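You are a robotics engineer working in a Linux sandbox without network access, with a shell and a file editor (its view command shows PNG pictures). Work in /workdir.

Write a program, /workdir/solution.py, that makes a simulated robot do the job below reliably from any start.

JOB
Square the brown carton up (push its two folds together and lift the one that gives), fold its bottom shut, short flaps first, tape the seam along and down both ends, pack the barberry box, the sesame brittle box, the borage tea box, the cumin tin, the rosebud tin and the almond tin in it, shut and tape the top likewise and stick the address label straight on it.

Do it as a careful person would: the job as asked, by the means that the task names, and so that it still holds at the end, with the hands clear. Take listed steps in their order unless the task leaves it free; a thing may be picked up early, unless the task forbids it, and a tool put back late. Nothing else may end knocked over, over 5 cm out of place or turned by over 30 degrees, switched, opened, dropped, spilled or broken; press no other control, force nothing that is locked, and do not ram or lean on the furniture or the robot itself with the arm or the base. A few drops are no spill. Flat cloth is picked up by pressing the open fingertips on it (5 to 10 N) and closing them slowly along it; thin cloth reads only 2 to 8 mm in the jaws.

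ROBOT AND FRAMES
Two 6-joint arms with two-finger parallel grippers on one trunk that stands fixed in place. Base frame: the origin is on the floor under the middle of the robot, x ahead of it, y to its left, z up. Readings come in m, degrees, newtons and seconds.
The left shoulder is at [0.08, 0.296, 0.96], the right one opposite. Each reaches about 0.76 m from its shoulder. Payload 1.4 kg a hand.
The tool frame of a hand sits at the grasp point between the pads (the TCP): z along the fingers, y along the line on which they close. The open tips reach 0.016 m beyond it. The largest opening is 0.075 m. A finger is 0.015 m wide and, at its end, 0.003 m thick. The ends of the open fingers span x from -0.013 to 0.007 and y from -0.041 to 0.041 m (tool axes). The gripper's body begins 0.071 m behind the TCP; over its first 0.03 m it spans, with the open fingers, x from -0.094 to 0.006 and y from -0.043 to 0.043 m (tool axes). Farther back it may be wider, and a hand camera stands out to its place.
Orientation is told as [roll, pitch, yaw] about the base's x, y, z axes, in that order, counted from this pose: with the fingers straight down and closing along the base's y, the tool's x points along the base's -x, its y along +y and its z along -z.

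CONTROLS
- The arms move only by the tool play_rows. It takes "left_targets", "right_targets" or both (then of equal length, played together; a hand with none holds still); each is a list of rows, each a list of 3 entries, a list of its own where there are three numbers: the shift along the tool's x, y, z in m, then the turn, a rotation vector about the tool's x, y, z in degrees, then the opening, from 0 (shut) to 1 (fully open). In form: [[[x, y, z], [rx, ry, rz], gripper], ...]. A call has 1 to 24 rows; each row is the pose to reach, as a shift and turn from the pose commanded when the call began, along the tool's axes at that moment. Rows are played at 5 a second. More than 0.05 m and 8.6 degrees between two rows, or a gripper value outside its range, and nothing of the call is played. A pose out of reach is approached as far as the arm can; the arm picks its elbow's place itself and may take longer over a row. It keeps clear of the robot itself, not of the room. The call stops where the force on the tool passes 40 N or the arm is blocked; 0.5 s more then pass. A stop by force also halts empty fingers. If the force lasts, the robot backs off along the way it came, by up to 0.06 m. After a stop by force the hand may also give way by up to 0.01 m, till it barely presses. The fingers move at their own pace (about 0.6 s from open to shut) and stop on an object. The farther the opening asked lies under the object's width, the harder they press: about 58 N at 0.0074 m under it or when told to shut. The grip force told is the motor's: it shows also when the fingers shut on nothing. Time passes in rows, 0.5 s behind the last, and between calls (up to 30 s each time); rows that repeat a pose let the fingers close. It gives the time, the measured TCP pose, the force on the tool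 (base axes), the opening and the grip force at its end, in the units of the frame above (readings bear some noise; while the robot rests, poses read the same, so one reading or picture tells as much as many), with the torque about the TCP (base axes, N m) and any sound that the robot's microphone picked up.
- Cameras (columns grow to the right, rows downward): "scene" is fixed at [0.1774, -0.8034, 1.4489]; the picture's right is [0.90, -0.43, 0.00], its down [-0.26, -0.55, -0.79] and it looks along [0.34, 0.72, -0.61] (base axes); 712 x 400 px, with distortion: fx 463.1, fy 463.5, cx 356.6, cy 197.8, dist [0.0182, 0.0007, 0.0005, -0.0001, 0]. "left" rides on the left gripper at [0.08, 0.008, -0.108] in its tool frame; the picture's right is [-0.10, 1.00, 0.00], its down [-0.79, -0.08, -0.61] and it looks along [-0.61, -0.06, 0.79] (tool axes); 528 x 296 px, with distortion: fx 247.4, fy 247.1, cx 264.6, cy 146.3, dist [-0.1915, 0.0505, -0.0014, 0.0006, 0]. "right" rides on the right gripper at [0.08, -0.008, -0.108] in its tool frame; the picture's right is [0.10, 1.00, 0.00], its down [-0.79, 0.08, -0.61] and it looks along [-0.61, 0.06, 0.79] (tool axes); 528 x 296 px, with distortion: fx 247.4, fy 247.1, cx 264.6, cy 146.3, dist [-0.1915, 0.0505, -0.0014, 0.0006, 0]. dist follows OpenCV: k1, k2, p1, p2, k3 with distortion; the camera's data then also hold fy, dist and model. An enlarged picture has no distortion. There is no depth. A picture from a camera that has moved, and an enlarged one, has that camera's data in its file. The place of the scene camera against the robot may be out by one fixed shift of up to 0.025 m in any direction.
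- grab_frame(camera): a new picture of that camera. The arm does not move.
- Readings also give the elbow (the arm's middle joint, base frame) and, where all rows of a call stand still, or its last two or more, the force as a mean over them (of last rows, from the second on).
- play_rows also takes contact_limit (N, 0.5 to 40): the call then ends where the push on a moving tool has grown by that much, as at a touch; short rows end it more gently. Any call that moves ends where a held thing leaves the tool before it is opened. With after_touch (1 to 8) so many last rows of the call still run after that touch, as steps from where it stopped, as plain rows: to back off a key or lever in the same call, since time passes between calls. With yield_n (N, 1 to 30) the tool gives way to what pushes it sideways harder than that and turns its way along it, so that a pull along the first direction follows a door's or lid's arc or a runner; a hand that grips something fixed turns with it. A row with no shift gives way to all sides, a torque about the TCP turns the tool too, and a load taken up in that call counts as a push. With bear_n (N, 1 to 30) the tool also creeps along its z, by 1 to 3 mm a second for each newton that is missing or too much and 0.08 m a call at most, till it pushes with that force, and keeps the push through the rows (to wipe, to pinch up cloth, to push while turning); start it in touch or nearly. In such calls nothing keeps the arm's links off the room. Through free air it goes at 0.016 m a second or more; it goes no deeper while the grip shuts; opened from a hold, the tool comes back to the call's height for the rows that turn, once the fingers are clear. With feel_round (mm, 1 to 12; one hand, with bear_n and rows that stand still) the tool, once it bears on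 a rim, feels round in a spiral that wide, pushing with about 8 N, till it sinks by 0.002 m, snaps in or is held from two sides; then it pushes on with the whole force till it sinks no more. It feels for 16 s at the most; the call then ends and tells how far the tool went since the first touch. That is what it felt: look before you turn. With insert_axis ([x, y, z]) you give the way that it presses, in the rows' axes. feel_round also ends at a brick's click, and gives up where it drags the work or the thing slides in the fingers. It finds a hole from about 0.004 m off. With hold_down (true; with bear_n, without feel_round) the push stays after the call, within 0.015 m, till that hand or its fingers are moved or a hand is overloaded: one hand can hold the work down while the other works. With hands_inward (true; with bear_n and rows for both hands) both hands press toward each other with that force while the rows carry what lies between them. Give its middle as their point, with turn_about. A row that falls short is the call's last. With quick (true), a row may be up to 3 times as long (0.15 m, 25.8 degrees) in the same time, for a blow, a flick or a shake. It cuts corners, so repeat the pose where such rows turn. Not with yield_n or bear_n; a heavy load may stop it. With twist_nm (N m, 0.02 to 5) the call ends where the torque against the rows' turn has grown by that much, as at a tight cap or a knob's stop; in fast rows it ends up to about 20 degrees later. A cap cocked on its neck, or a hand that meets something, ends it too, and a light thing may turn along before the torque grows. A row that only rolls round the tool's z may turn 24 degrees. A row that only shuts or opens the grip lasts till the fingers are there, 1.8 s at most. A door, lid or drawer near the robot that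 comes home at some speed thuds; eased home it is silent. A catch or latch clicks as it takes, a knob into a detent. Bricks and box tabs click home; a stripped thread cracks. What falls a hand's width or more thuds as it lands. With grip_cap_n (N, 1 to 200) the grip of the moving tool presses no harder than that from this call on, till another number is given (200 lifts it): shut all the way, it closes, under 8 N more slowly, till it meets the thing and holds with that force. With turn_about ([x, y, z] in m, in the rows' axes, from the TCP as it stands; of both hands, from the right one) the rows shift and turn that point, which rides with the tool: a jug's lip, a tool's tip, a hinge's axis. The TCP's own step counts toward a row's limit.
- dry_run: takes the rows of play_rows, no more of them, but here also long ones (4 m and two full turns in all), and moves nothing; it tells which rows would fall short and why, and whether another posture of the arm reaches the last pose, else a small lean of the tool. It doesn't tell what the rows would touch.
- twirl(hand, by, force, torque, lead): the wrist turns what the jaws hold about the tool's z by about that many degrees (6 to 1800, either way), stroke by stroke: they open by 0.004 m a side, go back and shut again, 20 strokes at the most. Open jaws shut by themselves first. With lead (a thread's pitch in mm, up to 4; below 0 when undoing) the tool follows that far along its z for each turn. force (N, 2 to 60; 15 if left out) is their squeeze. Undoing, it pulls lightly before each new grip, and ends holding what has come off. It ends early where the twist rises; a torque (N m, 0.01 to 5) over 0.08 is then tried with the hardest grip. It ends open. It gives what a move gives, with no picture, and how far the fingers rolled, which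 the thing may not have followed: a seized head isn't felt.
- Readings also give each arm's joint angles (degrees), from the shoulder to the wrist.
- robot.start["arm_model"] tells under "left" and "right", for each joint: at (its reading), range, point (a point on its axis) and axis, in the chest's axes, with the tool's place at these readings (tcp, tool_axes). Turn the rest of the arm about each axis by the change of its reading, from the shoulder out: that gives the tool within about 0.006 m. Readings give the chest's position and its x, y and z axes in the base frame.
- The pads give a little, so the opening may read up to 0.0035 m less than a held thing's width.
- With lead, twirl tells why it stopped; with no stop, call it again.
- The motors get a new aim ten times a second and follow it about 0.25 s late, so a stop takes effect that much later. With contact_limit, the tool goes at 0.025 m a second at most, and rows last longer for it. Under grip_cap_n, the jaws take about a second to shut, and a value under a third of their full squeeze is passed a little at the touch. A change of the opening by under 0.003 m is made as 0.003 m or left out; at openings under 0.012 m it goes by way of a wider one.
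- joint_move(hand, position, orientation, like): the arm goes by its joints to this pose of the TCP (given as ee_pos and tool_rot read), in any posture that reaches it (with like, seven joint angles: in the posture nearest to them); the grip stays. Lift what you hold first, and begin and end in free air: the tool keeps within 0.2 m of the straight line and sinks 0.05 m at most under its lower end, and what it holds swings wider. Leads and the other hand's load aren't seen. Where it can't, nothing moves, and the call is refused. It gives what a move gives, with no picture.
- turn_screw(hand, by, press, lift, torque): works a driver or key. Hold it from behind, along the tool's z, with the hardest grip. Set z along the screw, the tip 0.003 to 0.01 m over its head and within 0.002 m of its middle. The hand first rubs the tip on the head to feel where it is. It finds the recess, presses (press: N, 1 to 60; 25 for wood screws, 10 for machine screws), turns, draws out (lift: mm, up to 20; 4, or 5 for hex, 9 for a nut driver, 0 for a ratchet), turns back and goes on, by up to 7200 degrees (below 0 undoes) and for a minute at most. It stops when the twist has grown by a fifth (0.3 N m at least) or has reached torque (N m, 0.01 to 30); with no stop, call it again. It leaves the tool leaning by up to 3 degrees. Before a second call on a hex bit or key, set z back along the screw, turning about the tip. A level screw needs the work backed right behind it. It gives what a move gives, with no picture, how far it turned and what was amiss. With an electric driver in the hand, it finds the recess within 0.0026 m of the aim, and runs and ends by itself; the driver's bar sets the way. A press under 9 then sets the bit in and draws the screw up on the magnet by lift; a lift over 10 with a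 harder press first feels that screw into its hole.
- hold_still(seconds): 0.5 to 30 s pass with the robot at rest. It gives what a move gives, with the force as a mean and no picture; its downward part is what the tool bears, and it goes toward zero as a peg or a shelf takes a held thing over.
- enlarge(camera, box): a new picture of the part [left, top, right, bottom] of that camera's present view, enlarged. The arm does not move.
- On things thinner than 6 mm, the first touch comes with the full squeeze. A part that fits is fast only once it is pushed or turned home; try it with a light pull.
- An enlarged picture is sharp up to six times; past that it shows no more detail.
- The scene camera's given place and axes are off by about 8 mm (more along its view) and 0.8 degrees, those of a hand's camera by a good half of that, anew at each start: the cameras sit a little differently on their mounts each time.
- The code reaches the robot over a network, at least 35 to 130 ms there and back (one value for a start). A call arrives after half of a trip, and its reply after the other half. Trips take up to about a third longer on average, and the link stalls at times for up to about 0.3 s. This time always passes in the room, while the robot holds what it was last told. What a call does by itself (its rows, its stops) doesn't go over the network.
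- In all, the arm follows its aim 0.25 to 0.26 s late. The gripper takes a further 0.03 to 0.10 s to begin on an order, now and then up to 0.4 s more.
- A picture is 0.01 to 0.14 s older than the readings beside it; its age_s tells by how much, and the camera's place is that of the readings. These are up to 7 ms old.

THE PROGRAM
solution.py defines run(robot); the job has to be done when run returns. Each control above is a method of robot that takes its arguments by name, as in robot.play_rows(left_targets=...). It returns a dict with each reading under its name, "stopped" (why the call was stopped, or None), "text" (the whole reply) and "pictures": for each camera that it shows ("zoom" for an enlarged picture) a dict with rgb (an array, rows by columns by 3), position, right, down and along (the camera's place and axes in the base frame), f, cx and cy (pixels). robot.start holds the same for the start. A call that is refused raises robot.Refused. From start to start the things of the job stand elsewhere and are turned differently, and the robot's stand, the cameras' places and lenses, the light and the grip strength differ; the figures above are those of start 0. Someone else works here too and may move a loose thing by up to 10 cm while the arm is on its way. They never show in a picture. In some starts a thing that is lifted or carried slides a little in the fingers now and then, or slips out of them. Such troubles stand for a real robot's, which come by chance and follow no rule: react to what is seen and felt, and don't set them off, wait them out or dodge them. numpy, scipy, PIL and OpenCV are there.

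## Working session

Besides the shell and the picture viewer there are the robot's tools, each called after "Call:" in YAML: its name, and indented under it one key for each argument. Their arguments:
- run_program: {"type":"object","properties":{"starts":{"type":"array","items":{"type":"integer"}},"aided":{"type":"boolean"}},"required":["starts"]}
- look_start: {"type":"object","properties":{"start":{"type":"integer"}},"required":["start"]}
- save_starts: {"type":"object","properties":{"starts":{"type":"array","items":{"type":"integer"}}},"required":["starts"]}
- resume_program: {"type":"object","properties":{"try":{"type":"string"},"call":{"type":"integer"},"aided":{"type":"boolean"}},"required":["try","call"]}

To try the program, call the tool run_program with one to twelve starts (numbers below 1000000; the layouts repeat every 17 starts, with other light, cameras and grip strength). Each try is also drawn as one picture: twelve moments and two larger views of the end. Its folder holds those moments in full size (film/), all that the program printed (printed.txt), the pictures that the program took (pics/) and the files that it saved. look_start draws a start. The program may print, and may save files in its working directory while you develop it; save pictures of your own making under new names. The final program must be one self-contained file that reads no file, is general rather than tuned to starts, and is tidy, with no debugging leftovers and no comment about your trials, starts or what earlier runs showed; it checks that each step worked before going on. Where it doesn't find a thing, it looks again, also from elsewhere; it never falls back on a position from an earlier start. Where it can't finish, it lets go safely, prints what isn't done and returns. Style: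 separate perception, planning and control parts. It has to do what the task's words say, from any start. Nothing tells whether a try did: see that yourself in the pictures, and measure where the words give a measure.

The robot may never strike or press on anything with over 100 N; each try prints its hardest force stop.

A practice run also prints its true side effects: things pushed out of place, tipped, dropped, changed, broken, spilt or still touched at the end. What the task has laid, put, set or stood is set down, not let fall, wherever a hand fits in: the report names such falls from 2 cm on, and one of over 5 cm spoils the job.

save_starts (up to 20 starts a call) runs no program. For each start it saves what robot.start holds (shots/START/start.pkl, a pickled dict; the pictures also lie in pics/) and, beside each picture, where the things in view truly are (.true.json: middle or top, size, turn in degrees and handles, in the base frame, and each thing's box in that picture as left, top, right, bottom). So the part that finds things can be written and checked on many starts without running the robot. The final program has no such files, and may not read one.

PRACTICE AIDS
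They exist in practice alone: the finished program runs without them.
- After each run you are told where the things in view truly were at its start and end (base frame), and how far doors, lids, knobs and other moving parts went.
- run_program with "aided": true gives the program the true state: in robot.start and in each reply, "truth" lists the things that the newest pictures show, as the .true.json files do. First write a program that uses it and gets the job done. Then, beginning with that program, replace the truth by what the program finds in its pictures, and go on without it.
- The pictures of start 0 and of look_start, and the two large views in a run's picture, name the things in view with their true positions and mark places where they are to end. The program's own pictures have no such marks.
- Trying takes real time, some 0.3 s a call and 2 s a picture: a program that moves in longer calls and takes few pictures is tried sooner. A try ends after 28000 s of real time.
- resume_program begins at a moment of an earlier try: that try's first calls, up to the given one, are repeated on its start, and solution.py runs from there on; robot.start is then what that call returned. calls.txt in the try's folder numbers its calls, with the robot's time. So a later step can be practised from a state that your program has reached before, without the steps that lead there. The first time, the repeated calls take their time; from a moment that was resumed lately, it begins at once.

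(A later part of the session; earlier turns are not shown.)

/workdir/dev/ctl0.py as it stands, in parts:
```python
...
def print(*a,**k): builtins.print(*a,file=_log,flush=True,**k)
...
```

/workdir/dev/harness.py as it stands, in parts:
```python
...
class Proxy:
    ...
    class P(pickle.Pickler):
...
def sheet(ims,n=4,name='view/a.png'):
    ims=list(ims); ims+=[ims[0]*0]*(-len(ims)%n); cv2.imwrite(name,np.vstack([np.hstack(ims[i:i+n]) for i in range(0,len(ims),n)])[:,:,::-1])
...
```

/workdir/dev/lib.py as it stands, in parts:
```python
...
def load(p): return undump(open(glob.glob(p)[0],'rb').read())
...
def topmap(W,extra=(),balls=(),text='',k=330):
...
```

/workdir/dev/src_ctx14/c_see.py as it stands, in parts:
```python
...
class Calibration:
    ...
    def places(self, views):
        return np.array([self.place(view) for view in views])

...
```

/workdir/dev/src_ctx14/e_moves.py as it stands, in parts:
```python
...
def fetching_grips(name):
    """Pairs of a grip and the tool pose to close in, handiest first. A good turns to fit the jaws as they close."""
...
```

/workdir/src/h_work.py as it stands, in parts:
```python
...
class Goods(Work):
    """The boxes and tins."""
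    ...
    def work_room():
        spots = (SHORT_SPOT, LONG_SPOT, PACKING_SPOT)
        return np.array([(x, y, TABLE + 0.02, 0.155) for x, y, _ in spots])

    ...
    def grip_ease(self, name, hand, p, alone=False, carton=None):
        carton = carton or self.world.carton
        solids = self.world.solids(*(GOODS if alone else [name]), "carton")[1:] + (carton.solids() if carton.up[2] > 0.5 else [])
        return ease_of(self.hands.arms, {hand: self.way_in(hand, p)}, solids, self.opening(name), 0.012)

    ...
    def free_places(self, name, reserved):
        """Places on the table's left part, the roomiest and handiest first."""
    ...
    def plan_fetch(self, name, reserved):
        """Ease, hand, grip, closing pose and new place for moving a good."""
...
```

Call:
run_program:
  starts: [119,120,122,124,126,131,134,135,133,127,121,132]
  aided: true

```text
start 119: the program ran to its end; ended at 1926 s after 1040 calls; force stops 0; side effects: none; picture: runs/095_start119/film.png
truly, at the start (base frame, m): brown carton middle [0.444, 0.068, 0.742], turned -88.0 degrees; barberry box middle [0.397, 0.281, 0.758], turned -3.0 degrees; brown carton inside top [0.399, 0.067, 0.818], turned -88.0 degrees; sesame brittle box middle [0.693, 0.408, 0.755], turned -106.0 degrees; borage tea box middle [0.676, 0.06, 0.76], turned 10.0 degrees; cumin tin middle [0.393, 0.407, 0.759], turned -2.0 degrees; rosebud tin middle [0.495, 0.242, 0.76], turned 177.0 degrees; almond tin middle [0.61, 0.235, 0.76], turned 11.0 degrees; address label middle [0.479, -0.459, 0.815], turned -127.0 degrees; brown carton back bottom flap middle [0.361, -0.085, 0.751], turned to 0.0 degrees (shut 90.0, open 0.0); brown carton left bottom flap middle [0.357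, 0.1, 0.748], turned to 0.0 degrees (shut 90.0, open 0.0); brown carton front bottom flap middle [0.355, 0.065, 0.742], turned to 0.0 degrees (shut 90.0, open 0.0); brown carton left wall middle [0.442, 0.103, 0.748], turned to 2.0 degrees (shut 90.0, open 0.0); brown carton back wall middle [0.45, -0.081, 0.751], turned to 178.0 degrees (shut 90.0, open 0.0); brown carton left top flap middle [0.527, 0.107, 0.748], turned to 0.0 degrees (shut 90.0, open 0.0); brown carton back top flap middle [0.539, -0.078, 0.751], turned to 0.0 degrees (shut 90.0, open 0.0)
truly, at the end (base frame, m): brown carton middle [0.491, -0.005, 0.792], turned -154.0 degrees; address label middle [0.445, 0.089, 0.845], turned -64.0 degrees
truly, parts that move: brown carton back bottom flap turns from 90 (shut) to 0 (open) degrees: 0 at the start, -8.5 to 90.3 on the way, 90 at the end; brown carton left bottom flap turns from 90 (shut) to 0 (open) degrees: 0 at the start, 0 to 145.9 on the way, 89.7 at the end; brown carton front bottom flap turns from 90 (shut) to 0 (open) degrees: 0 at the start, -2.6 to 90.3 on the way, 90 at the end; brown carton left wall turns from 90 (shut) to 0 (open) degrees: 2 at the start, 2 to 111.9 on the way, 89.7 at the end; brown carton back wall turns from 90 (shut) to 0 (open) degrees: 178 at the start, 68.1 to 178 on the way, 90.3 at the end; brown carton left top flap turns from 90 (shut) to 0 (open) degrees: 0 at the start, -1.5 to 132.3 on the way, 90 at the end; brown carton back top flap turns from 90 (shut) to 0 (open) degrees: 0 at the start, -3.9 to 90.3 on the way, 90.3 at the end; brown carton front top flap turns from 90 (shut) to 0 (open) degrees: 0 at the start, -3.3 to 90.3 on the way, 90.2 at the end

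start 120: the program ran to its end; ended at 1937 s after 1053 calls; force stops 0; side effects: none; picture: runs/095_start120/film.png
truly, at the start (base frame, m): brown carton middle [0.505, 0.025, 0.742], turned -90.0 degrees; barberry box middle [0.354, 0.188, 0.758], turned 74.0 degrees; brown carton inside top [0.46, 0.025, 0.818], turned -90.0 degrees; sesame brittle box middle [0.693, 0.108, 0.755], turned 18.0 degrees; borage tea box middle [0.512, 0.234, 0.76], turned -37.0 degrees; cumin tin middle [0.666, 0.256, 0.759], turned 32.0 degrees; rosebud tin middle [0.508, 0.332, 0.76], turned -98.0 degrees; almond tin middle [0.61, 0.396, 0.76], turned 67.0 degrees; address label middle [0.56, -0.49, 0.815], turned -90.0 degrees; brown carton back bottom flap middle [0.416, -0.125, 0.751], turned to 0.0 degrees (shut 90.0, open 0.0); brown carton left bottom flap middle [0.42, 0.06, 0.748], turned to 0.0 degrees (shut 90.0, open 0.0); brown carton front bottom flap middle [0.416, 0.025, 0.742], turned to 0.0 degrees (shut 90.0, open 0.0); brown carton right bottom flap middle [0.42, -0.16, 0.744], turned to -0.0 degrees (shut 90.0, open 0.0); brown carton left wall middle [0.505, 0.06, 0.748], turned to 2.0 degrees (shut 90.0, open 0.0); brown carton back wall middle [0.505, -0.125, 0.751], turned to 178.0 degrees (shut 90.0, open 0.0); brown carton right wall middle [0.505, -0.16, 0.744], turned to 2.0 degrees (shut 90.0, open 0.0)
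truly, at the end (base frame, m): brown carton middle [0.494, -0.005, 0.792], turned -155.0 degrees; address label middle [0.447, 0.088, 0.845], turned -64.0 degrees
truly, parts that move: brown carton back bottom flap turns from 90 (shut) to 0 (open) degrees: 0 at the start, -8.8 to 90.3 on the way, 90 at the end; brown carton left bottom flap turns from 90 (shut) to 0 (open) degrees: 0 at the start, 0 to 145.9 on the way, 89.7 at the end; brown carton front bottom flap turns from 90 (shut) to 0 (open) degrees: 0 at the start, -2 to 90.3 on the way, 90 at the end; brown carton right bottom flap turns from 90 (shut) to 0 (open) degrees: -0 at the start, -0.6 to 148 on the way, 89.7 at the end; brown carton left wall turns from 90 (shut) to 0 (open) degrees: 2 at the start, 2 to 111.8 on the way, 89.8 at the end; brown carton back wall turns from 90 (shut) to 0 (open) degrees: 178 at the start, 68.2 to 178 on the way, 90.2 at the end; brown carton right wall turns from 90 (shut) to 0 (open) degrees: 2 at the start, 2 to 111.8 on the way, 89.8 at the end; brown carton left top flap turns from 90 (shut) to 0 (open) degrees: 0 at the start, -1.4 to 132.2 on the way, 90 at the end

start 122: the program ran to its end; ended at 1776 s after 965 calls; force stops 0; side effects: none; picture: runs/095_start122/film.png
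truly, at the start (base frame, m): brown carton middle [0.387, 0.019, 0.742], turned -79.0 degrees; barberry box middle [0.517, 0.302, 0.758], turned 75.0 degrees; brown carton inside top [0.344, 0.01, 0.818], turned -79.0 degrees; sesame brittle box middle [0.624, 0.383, 0.755], turned 128.0 degrees; borage tea box middle [0.626, 0.225, 0.76], turned -11.0 degrees; cumin tin middle [0.414, 0.323, 0.759], turned -89.0 degrees; rosebud tin middle [0.397, 0.412, 0.76], turned 39.0 degrees; almond tin middle [0.562, 0.139, 0.76], turned 178.0 degrees; address label middle [0.456, -0.532, 0.815], turned -125.0 degrees; brown carton front bottom flap middle [0.3, 0.001, 0.742], turned to 0.0 degrees (shut 90.0, open 0.0); brown carton left bottom flap middle [0.297, 0.037, 0.748], turned to 0.0 degrees (shut 90.0, open 0.0); brown carton back bottom flap middle [0.33, -0.146, 0.751], turned to 0.0 degrees (shut 90.0, open 0.0); brown carton left wall middle [0.38, 0.053, 0.748], turned to 2.0 degrees (shut 90.0, open 0.0); brown carton right bottom flap middle [0.341, -0.179, 0.744], turned to -0.0 degrees (shut 90.0, open 0.0); brown carton back wall middle [0.417, -0.128, 0.751], turned to 178.0 degrees (shut 90.0, open 0.0); brown carton left top flap middle [0.464, 0.07, 0.748], turned to 0.0 degrees (shut 90.0, open 0.0)
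truly, at the end (base frame, m): brown carton middle [0.496, -0.009, 0.792], turned -156.0 degrees; address label middle [0.455, 0.087, 0.845], turned -66.0 degrees
truly, parts that move: brown carton front bottom flap turns from 90 (shut) to 0 (open) degrees: 0 at the start, -1.9 to 90.3 on the way, 90 at the end; brown carton left bottom flap turns from 90 (shut) to 0 (open) degrees: 0 at the start, -0.2 to 146.6 on the way, 89.7 at the end; brown carton back bottom flap turns from 90 (shut) to 0 (open) degrees: 0 at the start, -13.6 to 90.3 on the way, 90 at the end; brown carton left wall turns from 90 (shut) to 0 (open) degrees: 2 at the start, 2 to 110.2 on the way, 89.8 at the end; brown carton right bottom flap turns from 90 (shut) to 0 (open) degrees: -0 at the start, -0.5 to 147.8 on the way, 89.7 at the end; brown carton back wall turns from 90 (shut) to 0 (open) degrees: 178 at the start, 69.8 to 178 on the way, 90.2 at the end; brown carton left top flap turns from 90 (shut) to 0 (open) degrees: 0 at the start, -1.4 to 132.2 on the way, 90 at the end; brown carton right wall turns from 90 (shut) to 0 (open) degrees: 2 at the start, 2 to 110.2 on the way, 89.8 at the end

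start 124: the program ran to its end; ended at 1761 s after 991 calls; force stops 0; side effects: none; picture: runs/095_start124/film.png
truly, at the start (base frame, m): brown carton middle [0.435, 0.019, 0.742], turned -64.0 degrees; barberry box middle [0.387, 0.226, 0.758], turned 142.0 degrees; brown carton inside top [0.394, 0.0, 0.818], turned -64.0 degrees; sesame brittle box middle [0.701, 0.415, 0.755], turned -48.0 degrees; borage tea box middle [0.638, 0.233, 0.76], turned -117.0 degrees; cumin tin middle [0.56, 0.392, 0.759], turned 42.0 degrees; rosebud tin middle [0.434, 0.407, 0.76], turned 132.0 degrees; almond tin middle [0.498, 0.28, 0.76], turned 104.0 degrees; address label middle [0.511, -0.507, 0.815], turned -116.0 degrees; brown carton left bottom flap middle [0.343, 0.013, 0.748], turned to 0.0 degrees (shut 90.0, open 0.0); brown carton front bottom flap middle [0.355, -0.02, 0.742], turned to 0.0 degrees (shut 90.0, open 0.0); brown carton left wall middle [0.419, 0.051, 0.748], turned to 2.0 degrees (shut 90.0, open 0.0); brown carton back bottom flap middle [0.421, -0.155, 0.751], turned to 0.0 degrees (shut 90.0, open 0.0); brown carton right bottom flap middle [0.44, -0.184, 0.744], turned to -0.0 degrees (shut 90.0, open 0.0); brown carton back wall middle [0.5, -0.115, 0.751], turned to 178.0 degrees (shut 90.0, open 0.0); brown carton left top flap middle [0.495, 0.088, 0.748], turned to 0.0 degrees (shut 90.0, open 0.0)
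truly, at the end (base frame, m): brown carton middle [0.489, -0.013, 0.792], turned -154.0 degrees; address label middle [0.449, 0.076, 0.845], turned -65.0 degrees
truly, parts that move: brown carton left bottom flap turns from 90 (shut) to 0 (open) degrees: 0 at the start, -0.5 to 149.6 on the way, 89.7 at the end; brown carton front bottom flap turns from 90 (shut) to 0 (open) degrees: 0 at the start, -1.5 to 90.3 on the way, 90 at the end; brown carton left wall turns from 90 (shut) to 0 (open) degrees: 2 at the start, 2 to 111.5 on the way, 89.8 at the end; brown carton back bottom flap turns from 90 (shut) to 0 (open) degrees: 0 at the start, -8.3 to 90.3 on the way, 90 at the end; brown carton right bottom flap turns from 90 (shut) to 0 (open) degrees: -0 at the start, -0.4 to 149.8 on the way, 89.7 at the end; brown carton back wall turns from 90 (shut) to 0 (open) degrees: 178 at the start, 68.5 to 178 on the way, 90.2 at the end; brown carton left top flap turns from 90 (shut) to 0 (open) degrees: 0 at the start, -1.4 to 132.2 on the way, 90 at the end; brown carton front top flap turns from 90 (shut) to 0 (open) degrees: 0 at the start, -0.7 to 90.3 on the way, 90.2 at the end
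Trying to make room: a move ended early (stopped in row 14 (left hand): the held thing left the tool; the commanded pose is now the measured one).

start 126: the program ran to its end; ended at 2009 s after 1086 calls; force stops 0; side effects: none; picture: runs/095_start126/film.png
truly, at the start (base frame, m): brown carton middle [0.398, 0.059, 0.742], turned -85.0 degrees; barberry box middle [0.356, 0.477, 0.758], turned -8.0 degrees; brown carton inside top [0.354, 0.055, 0.818], turned -85.0 degrees; sesame brittle box middle [0.415, 0.356, 0.755], turned 69.0 degrees; borage tea box middle [0.56, 0.303, 0.76], turned -118.0 degrees; cumin tin middle [0.378, 0.244, 0.759], turned -31.0 degrees; rosebud tin middle [0.31, 0.385, 0.76], turned -150.0 degrees; almond tin middle [0.579, 0.161, 0.76], turned -130.0 degrees; address label middle [0.409, -0.471, 0.815], turned -84.0 degrees; brown carton back bottom flap middle [0.322, -0.097, 0.751], turned to 0.0 degrees (shut 90.0, open 0.0); brown carton front bottom flap middle [0.31, 0.052, 0.742], turned to 0.0 degrees (shut 90.0, open 0.0); brown carton left bottom flap middle [0.311, 0.087, 0.748], turned to 0.0 degrees (shut 90.0, open 0.0); brown carton back wall middle [0.41, -0.09, 0.751], turned to 178.0 degrees (shut 90.0, open 0.0); brown carton left wall middle [0.396, 0.094, 0.748], turned to 2.0 degrees (shut 90.0, open 0.0); brown carton back top flap middle [0.499, -0.083, 0.751], turned to 0.0 degrees (shut 90.0, open 0.0); brown carton front top flap middle [0.487, 0.066, 0.742], turned to 0.0 degrees (shut 90.0, open 0.0)
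truly, at the end (base frame, m): brown carton middle [0.498, -0.014, 0.792], turned -152.0 degrees; address label middle [0.451, 0.075, 0.845], turned -63.0 degrees; label feeder middle [0.435, -0.468, 0.777], turned -84.0 degrees
truly, parts that move: brown carton back bottom flap turns from 90 (shut) to 0 (open) degrees: 0 at the start, -9.7 to 90.3 on the way, 90 at the end; brown carton front bottom flap turns from 90 (shut) to 0 (open) degrees: 0 at the start, -1.5 to 90.3 on the way, 90 at the end; brown carton left bottom flap turns from 90 (shut) to 0 (open) degrees: 0 at the start, -0.2 to 147.4 on the way, 89.7 at the end; brown carton back wall turns from 90 (shut) to 0 (open) degrees: 178 at the start, 69.6 to 178 on the way, 90.2 at the end; brown carton left wall turns from 90 (shut) to 0 (open) degrees: 2 at the start, 2 to 110.4 on the way, 89.8 at the end; brown carton back top flap turns from 90 (shut) to 0 (open) degrees: 0 at the start, -3.5 to 90.3 on the way, 90.3 at the end; brown carton front top flap turns from 90 (shut) to 0 (open) degrees: 0 at the start, -1.5 to 90.3 on the way, 90.2 at the end; brown carton left top flap turns from 90 (shut) to 0 (open) degrees: 0 at the start, -1.4 to 132.3 on the way, 90 at the end

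start 131: the program ran to its end; ended at 1402 s after 721 calls; force stops 0; side effects: none; picture: runs/095_start131/film.png
truly, at the start (base frame, m): brown carton middle [0.505, 0.125, 0.742], turned -90.0 degrees; barberry box middle [0.381, 0.286, 0.758], turned -171.0 degrees; brown carton inside top [0.46, 0.125, 0.818], turned -90.0 degrees; sesame brittle box middle [0.723, 0.37, 0.755], turned 120.0 degrees; borage tea box middle [0.692, 0.161, 0.76], turned -44.0 degrees; cumin tin middle [0.59, 0.45, 0.759], turned 136.0 degrees; rosebud tin middle [0.519, 0.317, 0.76], turned 61.0 degrees; almond tin middle [0.685, 0.52, 0.76], turned 73.0 degrees; address label middle [0.56, -0.39, 0.815], turned -90.0 degrees; brown carton back bottom flap middle [0.416, -0.025, 0.751], turned to 0.0 degrees (shut 90.0, open 0.0); brown carton front bottom flap middle [0.416, 0.125, 0.742], turned to 0.0 degrees (shut 90.0, open 0.0); brown carton left bottom flap middle [0.42, 0.16, 0.748], turned to 0.0 degrees (shut 90.0, open 0.0); brown carton back wall middle [0.505, -0.025, 0.751], turned to 178.0 degrees (shut 90.0, open 0.0); brown carton left wall middle [0.505, 0.16, 0.748], turned to 2.0 degrees (shut 90.0, open 0.0); brown carton back top flap middle [0.594, -0.025, 0.751], turned to 0.0 degrees (shut 90.0, open 0.0); red tape gun middle [0.518, -0.236, 0.769], turned 2.0 degrees
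truly, at the end (base frame, m): brown carton middle [0.486, 0.044, 0.792], turned -122.0 degrees; barberry box middle [0.513, 0.553, 0.758], turned -61.0 degrees; sesame brittle box middle [0.471, 0.089, 0.762], turned -129.0 degrees; borage tea box middle [0.413, 0.423, 0.76], turned -71.0 degrees; cumin tin middle [0.59, 0.45, 0.759], turned 136.0 degrees; rosebud tin middle [0.387, 0.55, 0.76], turned -170.0 degrees; almond tin middle [0.685, 0.52, 0.76], turned 73.0 degrees; address label middle [0.56, -0.39, 0.815], turned -90.0 degrees; brown carton back top flap middle [0.354, 0.122, 0.881], turned to 0.3 degrees (shut 90.0, open 0.0); brown carton left top flap middle [0.48, 0.178, 0.877], turned to -1.3 degrees (shut 90.0, open 0.0)
truly, parts that move: brown carton back bottom flap turns from 90 (shut) to 0 (open) degrees: 0 at the start, -9.1 to 90.3 on the way, 90.2 at the end; brown carton front bottom flap turns from 90 (shut) to 0 (open) degrees: 0 at the start, -1.4 to 90.3 on the way, 90.2 at the end; brown carton left bottom flap turns from 90 (shut) to 0 (open) degrees: 0 at the start, -0.2 to 147.6 on the way, 89.9 at the end; brown carton back wall turns from 90 (shut) to 0 (open) degrees: 178 at the start, 68.8 to 178 on the way, 91.8 at the end; brown carton left wall turns from 90 (shut) to 0 (open) degrees: 2 at the start, 2 to 111.2 on the way, 88.2 at the end; brown carton back top flap turns from 90 (shut) to 0 (open) degrees: 0 at the start, -0.1 to 1.9 on the way, 0.3 at the end; brown carton left top flap turns from 90 (shut) to 0 (open) degrees: 0 at the start, -1.4 to 1.4 on the way, -1.3 at the end; brown carton front top flap turns from 90 (shut) to 0 (open) degrees: 0 at the start, -0.4 to 2.5 on the way, 1.4 at the end
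Trying to pack the almond tin: there is no room for the almond tin.
Trying to pack the almond tin: there is no room for the almond tin.
Trying to pack the almond tin: there is no room for the almond tin.
Trying to pack the almond tin: there is no room for the almond tin.
Trying to pack the almond tin: there is no room for the almond tin.
Trying to pack the almond tin: there is no room for the almond tin.
Trying to pack the almond tin: there is no room for the almond tin.
Trying to pack the almond tin: there is no room for the almond tin.

start 134: the program ran to its end; ended at 1749 s after 939 calls; force stops 0; side effects: sesame brittle box was let fall 2 cm into its place; picture: runs/095_start134/film.png
truly, at the start (base frame, m): brown carton middle [0.47, 0.058, 0.742], turned -90.0 degrees; barberry box middle [0.267, 0.325, 0.758], turned -83.0 degrees; brown carton inside top [0.425, 0.058, 0.818], turned -90.0 degrees; sesame brittle box middle [0.442, 0.457, 0.755], turned 81.0 degrees; borage tea box middle [0.618, 0.25, 0.76], turned 4.0 degrees; cumin tin middle [0.485, 0.266, 0.759], turned 5.0 degrees; rosebud tin middle [0.328, 0.53, 0.76], turned 65.0 degrees; almond tin middle [0.352, 0.276, 0.76], turned -155.0 degrees; address label middle [0.484, -0.477, 0.815], turned -63.0 degrees; brown carton back bottom flap middle [0.38, -0.092, 0.751], turned to 0.0 degrees (shut 90.0, open 0.0); brown carton front bottom flap middle [0.381, 0.058, 0.742], turned to 0.0 degrees (shut 90.0, open 0.0); brown carton left bottom flap middle [0.385, 0.093, 0.748], turned to 0.0 degrees (shut 90.0, open 0.0); brown carton right bottom flap middle [0.384, -0.127, 0.744], turned to -0.0 degrees (shut 90.0, open 0.0); brown carton back wall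 middle [0.469, -0.092, 0.751], turned to 178.0 degrees (shut 90.0, open 0.0); brown carton left wall middle [0.47, 0.093, 0.748], turned to 2.0 degrees (shut 90.0, open 0.0); brown carton right wall middle [0.469, -0.128, 0.744], turned to 2.0 degrees (shut 90.0, open 0.0)
truly, at the end (base frame, m): brown carton middle [0.496, -0.01, 0.792], turned -154.0 degrees; address label middle [0.457, 0.072, 0.845], turned -66.0 degrees
truly, parts that move: brown carton back bottom flap turns from 90 (shut) to 0 (open) degrees: 0 at the start, -10 to 90.3 on the way, 90 at the end; brown carton front bottom flap turns from 90 (shut) to 0 (open) degrees: 0 at the start, -1.2 to 90.3 on the way, 90 at the end; brown carton left bottom flap turns from 90 (shut) to 0 (open) degrees: 0 at the start, -0.4 to 148.2 on the way, 89.7 at the end; brown carton right bottom flap turns from 90 (shut) to 0 (open) degrees: -0 at the start, -0.5 to 145.8 on the way, 89.7 at the end; brown carton back wall turns from 90 (shut) to 0 (open) degrees: 178 at the start, 68.2 to 178 on the way, 90.4 at the end; brown carton left wall turns from 90 (shut) to 0 (open) degrees: 2 at the start, 2 to 111.8 on the way, 89.6 at the end; brown carton right wall turns from 90 (shut) to 0 (open) degrees: 2 at the start, 2 to 111.8 on the way, 89.6 at the end; brown carton left top flap turns from 90 (shut) to 0 (open) degrees: 0 at the start, -1.4 to 132.3 on the way, 89.9 at the end
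Trying to lay the tape gun down: a move ended early (stopped in row 24 (right hand): the arm was blocked; the commanded pose is now the measured one).

start 135: the program ran to its end; ended at 1950 s after 1039 calls; force stops 0; side effects: none; picture: runs/095_start135/film.png
truly, at the start (base frame, m): brown carton middle [0.48, -0.032, 0.742], turned -74.0 degrees; barberry box middle [0.711, 0.262, 0.758], turned -138.0 degrees; brown carton inside top [0.437, -0.045, 0.818], turned -74.0 degrees; sesame brittle box middle [0.488, 0.17, 0.755], turned 72.0 degrees; borage tea box middle [0.681, 0.102, 0.76], turned 79.0 degrees; cumin tin middle [0.512, 0.373, 0.759], turned -65.0 degrees; rosebud tin middle [0.588, 0.142, 0.76], turned -101.0 degrees; almond tin middle [0.476, 0.287, 0.76], turned -58.0 degrees; address label middle [0.453, -0.553, 0.815], turned -85.0 degrees; brown carton left bottom flap middle [0.388, -0.022, 0.748], turned to 0.0 degrees (shut 90.0, open 0.0); brown carton front bottom flap middle [0.394, -0.057, 0.742], turned to 0.0 degrees (shut 90.0, open 0.0); brown carton back bottom flap middle [0.435, -0.201, 0.751], turned to 0.0 degrees (shut 90.0, open 0.0); brown carton left wall middle [0.47, 0.001, 0.748], turned to 2.0 degrees (shut 90.0, open 0.0); brown carton left top flap middle [0.552, 0.025, 0.748], turned to 0.0 degrees (shut 90.0, open 0.0); brown carton back wall middle [0.521, -0.177, 0.751], turned to 178.0 degrees (shut 90.0, open 0.0); brown carton front top flap middle [0.565, -0.008, 0.742], turned to 0.0 degrees (shut 90.0, open 0.0)
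truly, at the end (base frame, m): brown carton middle [0.493, -0.012, 0.792], turned -158.0 degrees; address label middle [0.455, 0.085, 0.845], turned -68.0 degrees
truly, parts that move: brown carton left bottom flap turns from 90 (shut) to 0 (open) degrees: 0 at the start, -0.3 to 146.8 on the way, 89.7 at the end; brown carton front bottom flap turns from 90 (shut) to 0 (open) degrees: 0 at the start, -2.3 to 90.3 on the way, 90 at the end; brown carton back bottom flap turns from 90 (shut) to 0 (open) degrees: 0 at the start, -9.5 to 90.3 on the way, 90 at the end; brown carton left wall turns from 90 (shut) to 0 (open) degrees: 2 at the start, 2 to 111.3 on the way, 89.7 at the end; brown carton left top flap turns from 90 (shut) to 0 (open) degrees: 0 at the start, -1.4 to 132.2 on the way, 90 at the end; brown carton back wall turns from 90 (shut) to 0 (open) degrees: 178 at the start, 68.7 to 178 on the way, 90.3 at the end; brown carton front top flap turns from 90 (shut) to 0 (open) degrees: 0 at the start, -1.1 to 90.3 on the way, 90.1 at the end; brown carton back top flap turns from 90 (shut) to 0 (open) degrees: 0 at the start, -4.5 to 90.3 on the way, 90.3 at the end
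Trying to make room: the borage tea box does not stay in place.

start 133: the program ran to its end; ended at 1803 s after 970 calls; force stops 0; side effects: none; picture: runs/095_start133/film.png
truly, at the start (base frame, m): brown carton middle [0.405, -0.025, 0.742], turned -90.0 degrees; barberry box middle [0.292, 0.157, 0.758], turned 9.0 degrees; brown carton inside top [0.36, -0.025, 0.818], turned -90.0 degrees; sesame brittle box middle [0.461, 0.211, 0.755], turned 144.0 degrees; borage tea box middle [0.593, -0.113, 0.76], turned 27.0 degrees; cumin tin middle [0.298, 0.381, 0.759], turned -84.0 degrees; rosebud tin middle [0.259, 0.279, 0.76], turned 131.0 degrees; almond tin middle [0.62, 0.273, 0.76], turned -130.0 degrees; address label middle [0.46, -0.54, 0.815], turned -90.0 degrees; brown carton left bottom flap middle [0.32, 0.01, 0.748], turned to 0.0 degrees (shut 90.0, open 0.0); brown carton left wall middle [0.405, 0.01, 0.748], turned to 2.0 degrees (shut 90.0, open 0.0); red tape gun middle [0.418, -0.386, 0.769], turned 2.0 degrees; brown carton front bottom flap middle [0.316, -0.025, 0.742], turned to 0.0 degrees (shut 90.0, open 0.0); brown carton left top flap middle [0.49, 0.01, 0.748], turned to 0.0 degrees (shut 90.0, open 0.0); label feeder middle [0.486, -0.54, 0.777], turned -90.0 degrees; brown carton front top flap middle [0.494, -0.025, 0.742], turned to 0.0 degrees (shut 90.0, open 0.0)
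truly, at the end (base frame, m): brown carton middle [0.484, -0.005, 0.792], turned -156.0 degrees; address label middle [0.441, 0.087, 0.845], turned -66.0 degrees
truly, parts that move: brown carton left bottom flap turns from 90 (shut) to 0 (open) degrees: 0 at the start, -0.1 to 147.6 on the way, 89.7 at the end; brown carton left wall turns from 90 (shut) to 0 (open) degrees: 2 at the start, 2 to 113.7 on the way, 89.7 at the end; brown carton front bottom flap turns from 90 (shut) to 0 (open) degrees: 0 at the start, -1.5 to 90.3 on the way, 90 at the end; brown carton left top flap turns from 90 (shut) to 0 (open) degrees: 0 at the start, -1.4 to 132.2 on the way, 90 at the end; brown carton front top flap turns from 90 (shut) to 0 (open) degrees: 0 at the start, -9.7 to 90.3 on the way, 90.2 at the end; brown carton right bottom flap turns from 90 (shut) to 0 (open) degrees: -0 at the start, -0.6 to 150.1 on the way, 89.7 at the end; brown carton back bottom flap turns from 90 (shut) to 0 (open) degrees: 0 at the start, -8.5 to 90.3 on the way, 90 at the end; brown carton right wall turns from 90 (shut) to 0 (open) degrees: 2 at the start, 2 to 92.6 on the way, 89.7 at the end

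start 127: the program ran to its end; ended at 1982 s after 1055 calls; force stops 0; side effects: none; picture: runs/095_start127/film.png
truly, at the start (base frame, m): barberry box middle [0.636, 0.499, 0.758], turned 174.0 degrees; brown carton inside top [0.46, 0.125, 0.818], turned -90.0 degrees; sesame brittle box middle [0.562, 0.327, 0.755], turned 147.0 degrees; borage tea box middle [0.673, 0.249, 0.76], turned -111.0 degrees; cumin tin middle [0.375, 0.496, 0.759], turned -49.0 degrees; rosebud tin middle [0.394, 0.415, 0.76], turned -14.0 degrees; almond tin middle [0.702, 0.408, 0.76], turned -156.0 degrees; address label middle [0.56, -0.39, 0.815], turned -90.0 degrees; brown carton back bottom flap middle [0.416, -0.025, 0.751], turned to 0.0 degrees (shut 90.0, open 0.0); brown carton right bottom flap middle [0.42, -0.06, 0.744], turned to -0.0 degrees (shut 90.0, open 0.0); brown carton front bottom flap middle [0.416, 0.125, 0.742], turned to 0.0 degrees (shut 90.0, open 0.0); brown carton left bottom flap middle [0.42, 0.16, 0.748], turned to 0.0 degrees (shut 90.0, open 0.0); brown carton back wall middle [0.505, -0.025, 0.751], turned to 178.0 degrees (shut 90.0, open 0.0); brown carton left wall middle [0.505, 0.16, 0.748], turned to 2.0 degrees (shut 90.0, open 0.0); brown carton back top flap middle [0.594, -0.025, 0.751], turned to 0.0 degrees (shut 90.0, open 0.0); red tape gun middle [0.518, -0.236, 0.769], turned 2.0 degrees
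truly, at the end (base frame, m): brown carton middle [0.493, -0.005, 0.792], turned -154.0 degrees; address label middle [0.447, 0.087, 0.845], turned -65.0 degrees
truly, parts that move: brown carton back bottom flap turns from 90 (shut) to 0 (open) degrees: 0 at the start, -9.8 to 90.3 on the way, 90 at the end; brown carton right bottom flap turns from 90 (shut) to 0 (open) degrees: -0 at the start, -0.6 to 146.1 on the way, 89.8 at the end; brown carton front bottom flap turns from 90 (shut) to 0 (open) degrees: 0 at the start, -1.5 to 90.3 on the way, 90 at the end; brown carton left bottom flap turns from 90 (shut) to 0 (open) degrees: 0 at the start, -0.2 to 148.9 on the way, 89.7 at the end; brown carton back wall turns from 90 (shut) to 0 (open) degrees: 178 at the start, 68.1 to 178 on the way, 90.2 at the end; brown carton left wall turns from 90 (shut) to 0 (open) degrees: 2 at the start, 2 to 111.9 on the way, 89.8 at the end; brown carton back top flap turns from 90 (shut) to 0 (open) degrees: 0 at the start, -4.7 to 90.3 on the way, 90.3 at the end; brown carton left top flap turns from 90 (shut) to 0 (open) degrees: 0 at the start, -1.4 to 132.2 on the way, 90 at the end
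Trying to make room: a move ended early (stopped in row 21 (left hand): the held thing left the tool; the commanded pose is now the measured one).
Trying to pack the almond tin: a move ended early (stopped in row 5 (left hand): the held thing left the tool; the commanded pose is now the measured one).

start 121: the program ran to its end; ended at 1808 s after 974 calls; force stops 0; side effects: none; picture: runs/095_start121/film.png
truly, at the start (base frame, m): brown carton middle [0.473, 0.071, 0.742], turned -88.0 degrees; barberry box middle [0.369, 0.34, 0.758], turned 169.0 degrees; brown carton inside top [0.428, 0.07, 0.818], turned -88.0 degrees; sesame brittle box middle [0.437, 0.236, 0.755], turned -179.0 degrees; borage tea box middle [0.654, 0.427, 0.76], turned -49.0 degrees; cumin tin middle [0.5, 0.365, 0.759], turned -20.0 degrees; rosebud tin middle [0.396, 0.436, 0.76], turned 31.0 degrees; almond tin middle [0.639, 0.215, 0.76], turned -8.0 degrees; address label middle [0.517, -0.475, 0.815], turned -52.0 degrees; brown carton back bottom flap middle [0.389, -0.082, 0.751], turned to 0.0 degrees (shut 90.0, open 0.0); brown carton front bottom flap middle [0.384, 0.068, 0.742], turned to 0.0 degrees (shut 90.0, open 0.0); brown carton left bottom flap middle [0.386, 0.104, 0.748], turned to 0.0 degrees (shut 90.0, open 0.0); brown carton back wall middle [0.478, -0.078, 0.751], turned to 178.0 degrees (shut 90.0, open 0.0); brown carton left wall middle [0.471, 0.107, 0.748], turned to 2.0 degrees (shut 90.0, open 0.0); red tape gun middle [0.456, -0.258, 0.769], turned 8.0 degrees; brown carton back top flap middle [0.567, -0.075, 0.751], turned to 0.0 degrees (shut 90.0, open 0.0)
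truly, at the end (base frame, m): brown carton middle [0.496, -0.003, 0.792], turned -152.0 degrees; address label middle [0.458, 0.079, 0.845], turned -65.0 degrees
truly, parts that move: brown carton back bottom flap turns from 90 (shut) to 0 (open) degrees: 0 at the start, -8.3 to 90.3 on the way, 90 at the end; brown carton front bottom flap turns from 90 (shut) to 0 (open) degrees: 0 at the start, -1.2 to 90.3 on the way, 90 at the end; brown carton left bottom flap turns from 90 (shut) to 0 (open) degrees: 0 at the start, -0.2 to 145.4 on the way, 89.7 at the end; brown carton back wall turns from 90 (shut) to 0 (open) degrees: 178 at the start, 68.1 to 178 on the way, 90.3 at the end; brown carton left wall turns from 90 (shut) to 0 (open) degrees: 2 at the start, 2 to 111.9 on the way, 89.7 at the end; brown carton back top flap turns from 90 (shut) to 0 (open) degrees: 0 at the start, -4.4 to 90.3 on the way, 90.3 at the end; brown carton left top flap turns from 90 (shut) to 0 (open) degrees: 0 at the start, -1.4 to 132.2 on the way, 90 at the end; brown carton front top flap turns from 90 (shut) to 0 (open) degrees: 0 at the start, -8.3 to 90.3 on the way, 90.2 at the end
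Trying to lay the tape gun down: a move ended early (stopped in row 24 (right hand): the arm was blocked; the commanded pose is now the measured one).
Trying to pack the borage tea box: a move ended early (stopped in row 5 (left hand): the held thing left the tool; the commanded pose is now the measured one).

start 132: the program ran to its end; ended at 1839 s after 963 calls; force stops 0; side effects: none; picture: runs/095_start132/film.png
truly, at the start (base frame, m): brown carton middle [0.398, 0.084, 0.742], turned -90.0 degrees; barberry box middle [0.627, 0.404, 0.758], turned -34.0 degrees; brown carton inside top [0.353, 0.084, 0.818], turned -90.0 degrees; sesame brittle box middle [0.387, 0.292, 0.755], turned 38.0 degrees; borage tea box middle [0.587, 0.266, 0.76], turned -62.0 degrees; cumin tin middle [0.424, 0.397, 0.759], turned -56.0 degrees; rosebud tin middle [0.282, 0.316, 0.76], turned 137.0 degrees; almond tin middle [0.305, 0.409, 0.76], turned -60.0 degrees; address label middle [0.558, -0.449, 0.815], turned -81.0 degrees; brown carton back bottom flap middle [0.308, -0.065, 0.751], turned to 0.0 degrees (shut 90.0, open 0.0); brown carton front bottom flap middle [0.309, 0.085, 0.742], turned to 0.0 degrees (shut 90.0, open 0.0); brown carton left bottom flap middle [0.313, 0.12, 0.748], turned to 0.0 degrees (shut 90.0, open 0.0); brown carton back wall middle [0.397, -0.066, 0.751], turned to 178.0 degrees (shut 90.0, open 0.0); brown carton left wall middle [0.398, 0.119, 0.748], turned to 2.0 degrees (shut 90.0, open 0.0); brown carton back top flap middle [0.485, -0.066, 0.751], turned to 0.0 degrees (shut 90.0, open 0.0); brown carton front top flap middle [0.487, 0.083, 0.742], turned to 0.0 degrees (shut 90.0, open 0.0)
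truly, at the end (base frame, m): brown carton middle [0.479, -0.006, 0.792], turned -155.0 degrees; address label middle [0.437, 0.087, 0.845], turned -65.0 degrees
truly, parts that move: brown carton back bottom flap turns from 90 (shut) to 0 (open) degrees: 0 at the start, -8.5 to 90.3 on the way, 90 at the end; brown carton front bottom flap turns from 90 (shut) to 0 (open) degrees: 0 at the start, -1.5 to 90.3 on the way, 90 at the end; brown carton left bottom flap turns from 90 (shut) to 0 (open) degrees: 0 at the start, -0.3 to 145.5 on the way, 89.7 at the end; brown carton back wall turns from 90 (shut) to 0 (open) degrees: 178 at the start, 69.7 to 178 on the way, 90.2 at the end; brown carton left wall turns from 90 (shut) to 0 (open) degrees: 2 at the start, 2 to 110.3 on the way, 89.8 at the end; brown carton back top flap turns from 90 (shut) to 0 (open) degrees: 0 at the start, -4.1 to 90.3 on the way, 90.3 at the end; brown carton front top flap turns from 90 (shut) to 0 (open) degrees: 0 at the start, -1.5 to 90.3 on the way, 90.2 at the end; brown carton left top flap turns from 90 (shut) to 0 (open) degrees: 0 at the start, -1.4 to 132.2 on the way, 90 at the end
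```

```bash
cd /workdir; cat > /tmp/a.py <<'E'
exec(open('dev/lib.py').read())
H,E=load('runs/095_start131/fail.pkl')[:2]; W=H.world; g=Goods(H,E); n='almond tin'; P=W.places[n]
print({k[:4]:np.round(p[:2,3],3) for k,p in W.places.items()})
for alone in (False,True):
    r=sorted(((round(g.grip_ease(n,'left',P@c,alone),2),i) for i,(gr,c) in enumerate(fetching_grips(n))),reverse=True)[:6]; print(alone,r)
print(len(g.free_places(n,g.work_room())), g.plan_fetch(n,g.work_room())[0])
sheet([topmap(W,k=400)],1)
E
python3 /tmp/a.py; awk '/== 2 /,/== 3 /' runs/095_start135/log.txt | cut -c1-130; for s in 124 127; do awk '/== 2 /,/== 3 /' runs/095_start$s/log.txt | grep -B2 -A5 STOP | cut -c1-130; done; grep -n "^def ease_of" -A22 src/d_plan.py;  grep -n "^def best_of" -A16 src/d_plan.py
```

```text
{'addr': array([ 0.555, -0.395]), 'cumi': array([0.592, 0.446]), 'almo': array([0.689, 0.514]), 'bora': array([0.415, 0.425]), 'rose': array([0.39, 0.55]), 'barb': array([0.515, 0.55 ]), 'tape': array([ 0.491, -0.273])}
False [(-0.38, 67), (-0.86, 68), (-1.16, 66), (-1.78, 38), (-1.92, 55), (-2.35, 54)]
True [(1.0, 67), (1.0, 66), (-0.86, 68), (-1.78, 38), (-1.92, 55), (-2.35, 54)]
303 0
[92] == 2 make room t=167
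[94] SPOT True bora -7,3,0.8d
[95] down (1.5 -1.1 -2.7)
[96] SPOT True bora -5,-1,2.2d
[99] SPOT True bora -7,-0,0.0d
[101] SPOT True bora -9,2,-2.9d
[102] down (-6.3 -2.2 -11)
[103] SPOT True bora 1,-6,7.3d
[106] SPOT True bora -6,0,-1.0d
[108] SPOT True bora -7,2,0.0d
[109] down (-2.5 -1.1 -6.4)
[110] SPOT False bora -8,2,0.0d
[113] SPOT True bora -8,1,0.2d
[115] SPOT False bora -8,1,0.2d
[117] SPOT True bora -8,1,-0.6d
[119] SPOT False bora -8,1,-0.6d
[121] SPOT True bora -8,1,-0.3d
[121] FAIL Trouble('the borage tea box does not stay in place') clear:1983>fetch:2052>pick:1904
[124] state C(437 -45 818) y-74 t0 sh2 b:0,-0,0,0 t:0,-0,0,0
[132] SPOT True bora -9,2,-0.1d
[133] down (-1.9 -0.4 -3.2)
[134] SPOT True bora -8,3,1.0d
[140] fetch borage tea box left 1.0 [0.39  0.475] 0.046
[143] put (-2.2 -3.5 -4.4)
[151] SPOT True rose -7,2
[152] down (-3.3 -2.0 -5.1)
[153] SPOT True rose -7,1
[158] fetch rosebud tin left 1.0 [0.39 0.35] 0.051
[160] put (-2.2 0.6 -2.4)
[166] SPOT True sesa -9,1,0.5d
[167] down (-1.3 -2.1 -4.8)
[168] SPOT True sesa -9,2,0.6d
[172] fetch sesame brittle box left 1.0 [0.54  0.475] 0.047
[174] put (-2.2 4.5 -5.2)
[182] SPOT True almo -11,-0
[183] down (-1.5 2.7 -3.4)
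[184] SPOT True almo -11,1
[188] fetch almond tin left 0.853 [0.615 0.375] 0.053
[191] put (0.6 -2.1 -5.8)
[197] == 3 square the carton up t=349
[112] SPOT True barb -1,6,0.0d
[116] fetch barberry box left 1.0 [0.34  0.325] 0.05
[117] STOP stopped in row 14 (left hand): the held thing left the tool; the commanded pose is now the measured one
[120] FAIL Trouble('a move ended early (stopped in row 14 (left hand): the held thing left the tool; the commanded pose is now the
[123] state C(394 0.0 818) y-64 t0 sh2 b:0,-0,0,0 t:0,-0,0,0
[130] SPOT False barb -14,17,-51.8d
[132] SPOT True barb -1,2,0.5d
[134] SPOT True barb -2,2,-1.3d
[134] SPOT False sesa 0,-3,-0.2d
[140] fetch sesame brittle box left 1.0 [0.515 0.425] 0.047
[141] STOP stopped in row 21 (left hand): the held thing left the tool; the commanded pose is now the measured one
[144] FAIL Trouble('a move ended early (stopped in row 21 (left hand): the held thing left the tool; the commanded pose is now the
[147] state C(460 125 818) y-90 t0 sh2 b:0,-0,0,0 t:0,-0,0,0
[152] == 3 square the carton up t=262
114:def ease_of(arms, ways, solids, width, enough=0.02, carried=None):
115-    """Space.ease for the poses of one hand, or of both in step."""
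116-    least = min(Space(arms[hand], width, solids, None, carried).ease(poses, enough) for hand, poses in ways.items())
117-    if least > 0 and len(ways) == 2:
118-        balls = [[arm_balls(arms[hand], arms[hand].joints(p)[0], width) for p in ways[hand]] for hand in HANDS]
119-        least = min(least, min(map(balls_apart, *balls)) / 0.02)
120-    return least
121-
122-
123-def best_of(options, score, what, enough=1.0):
124-    """The first option that scores enough, or else the best one, which has to score over 0."""
125-    top, choice = 0, None
126-    for option in options:
127-        value = score(option)
128-        if value > top:
129-            top, choice = value, option
130-        if top >= enough:
131-            break
132-    if choice is None:
133-        raise Trouble(f"there is no room for {what}")
134-    return choice
135-
136-
123:def best_of(options, score, what, enough=1.0):
124-    """The first option that scores enough, or else the best one, which has to score over 0."""
125-    top, choice = 0, None
126-    for option in options:
127-        value = score(option)
128-        if value > top:
129-            top, choice = value, option
130-        if top >= enough:
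131-            break
132-    if choice is None:
133-        raise Trouble(f"there is no room for {what}")
134-    return choice
135-
136-
137-def relaxed(arm, p, wanted=5):
138-    """The pose, pitched forward about its TCP as far as the wrist needs."""
139-    side = level(arm.joints(p)[0][0] + 90)
```

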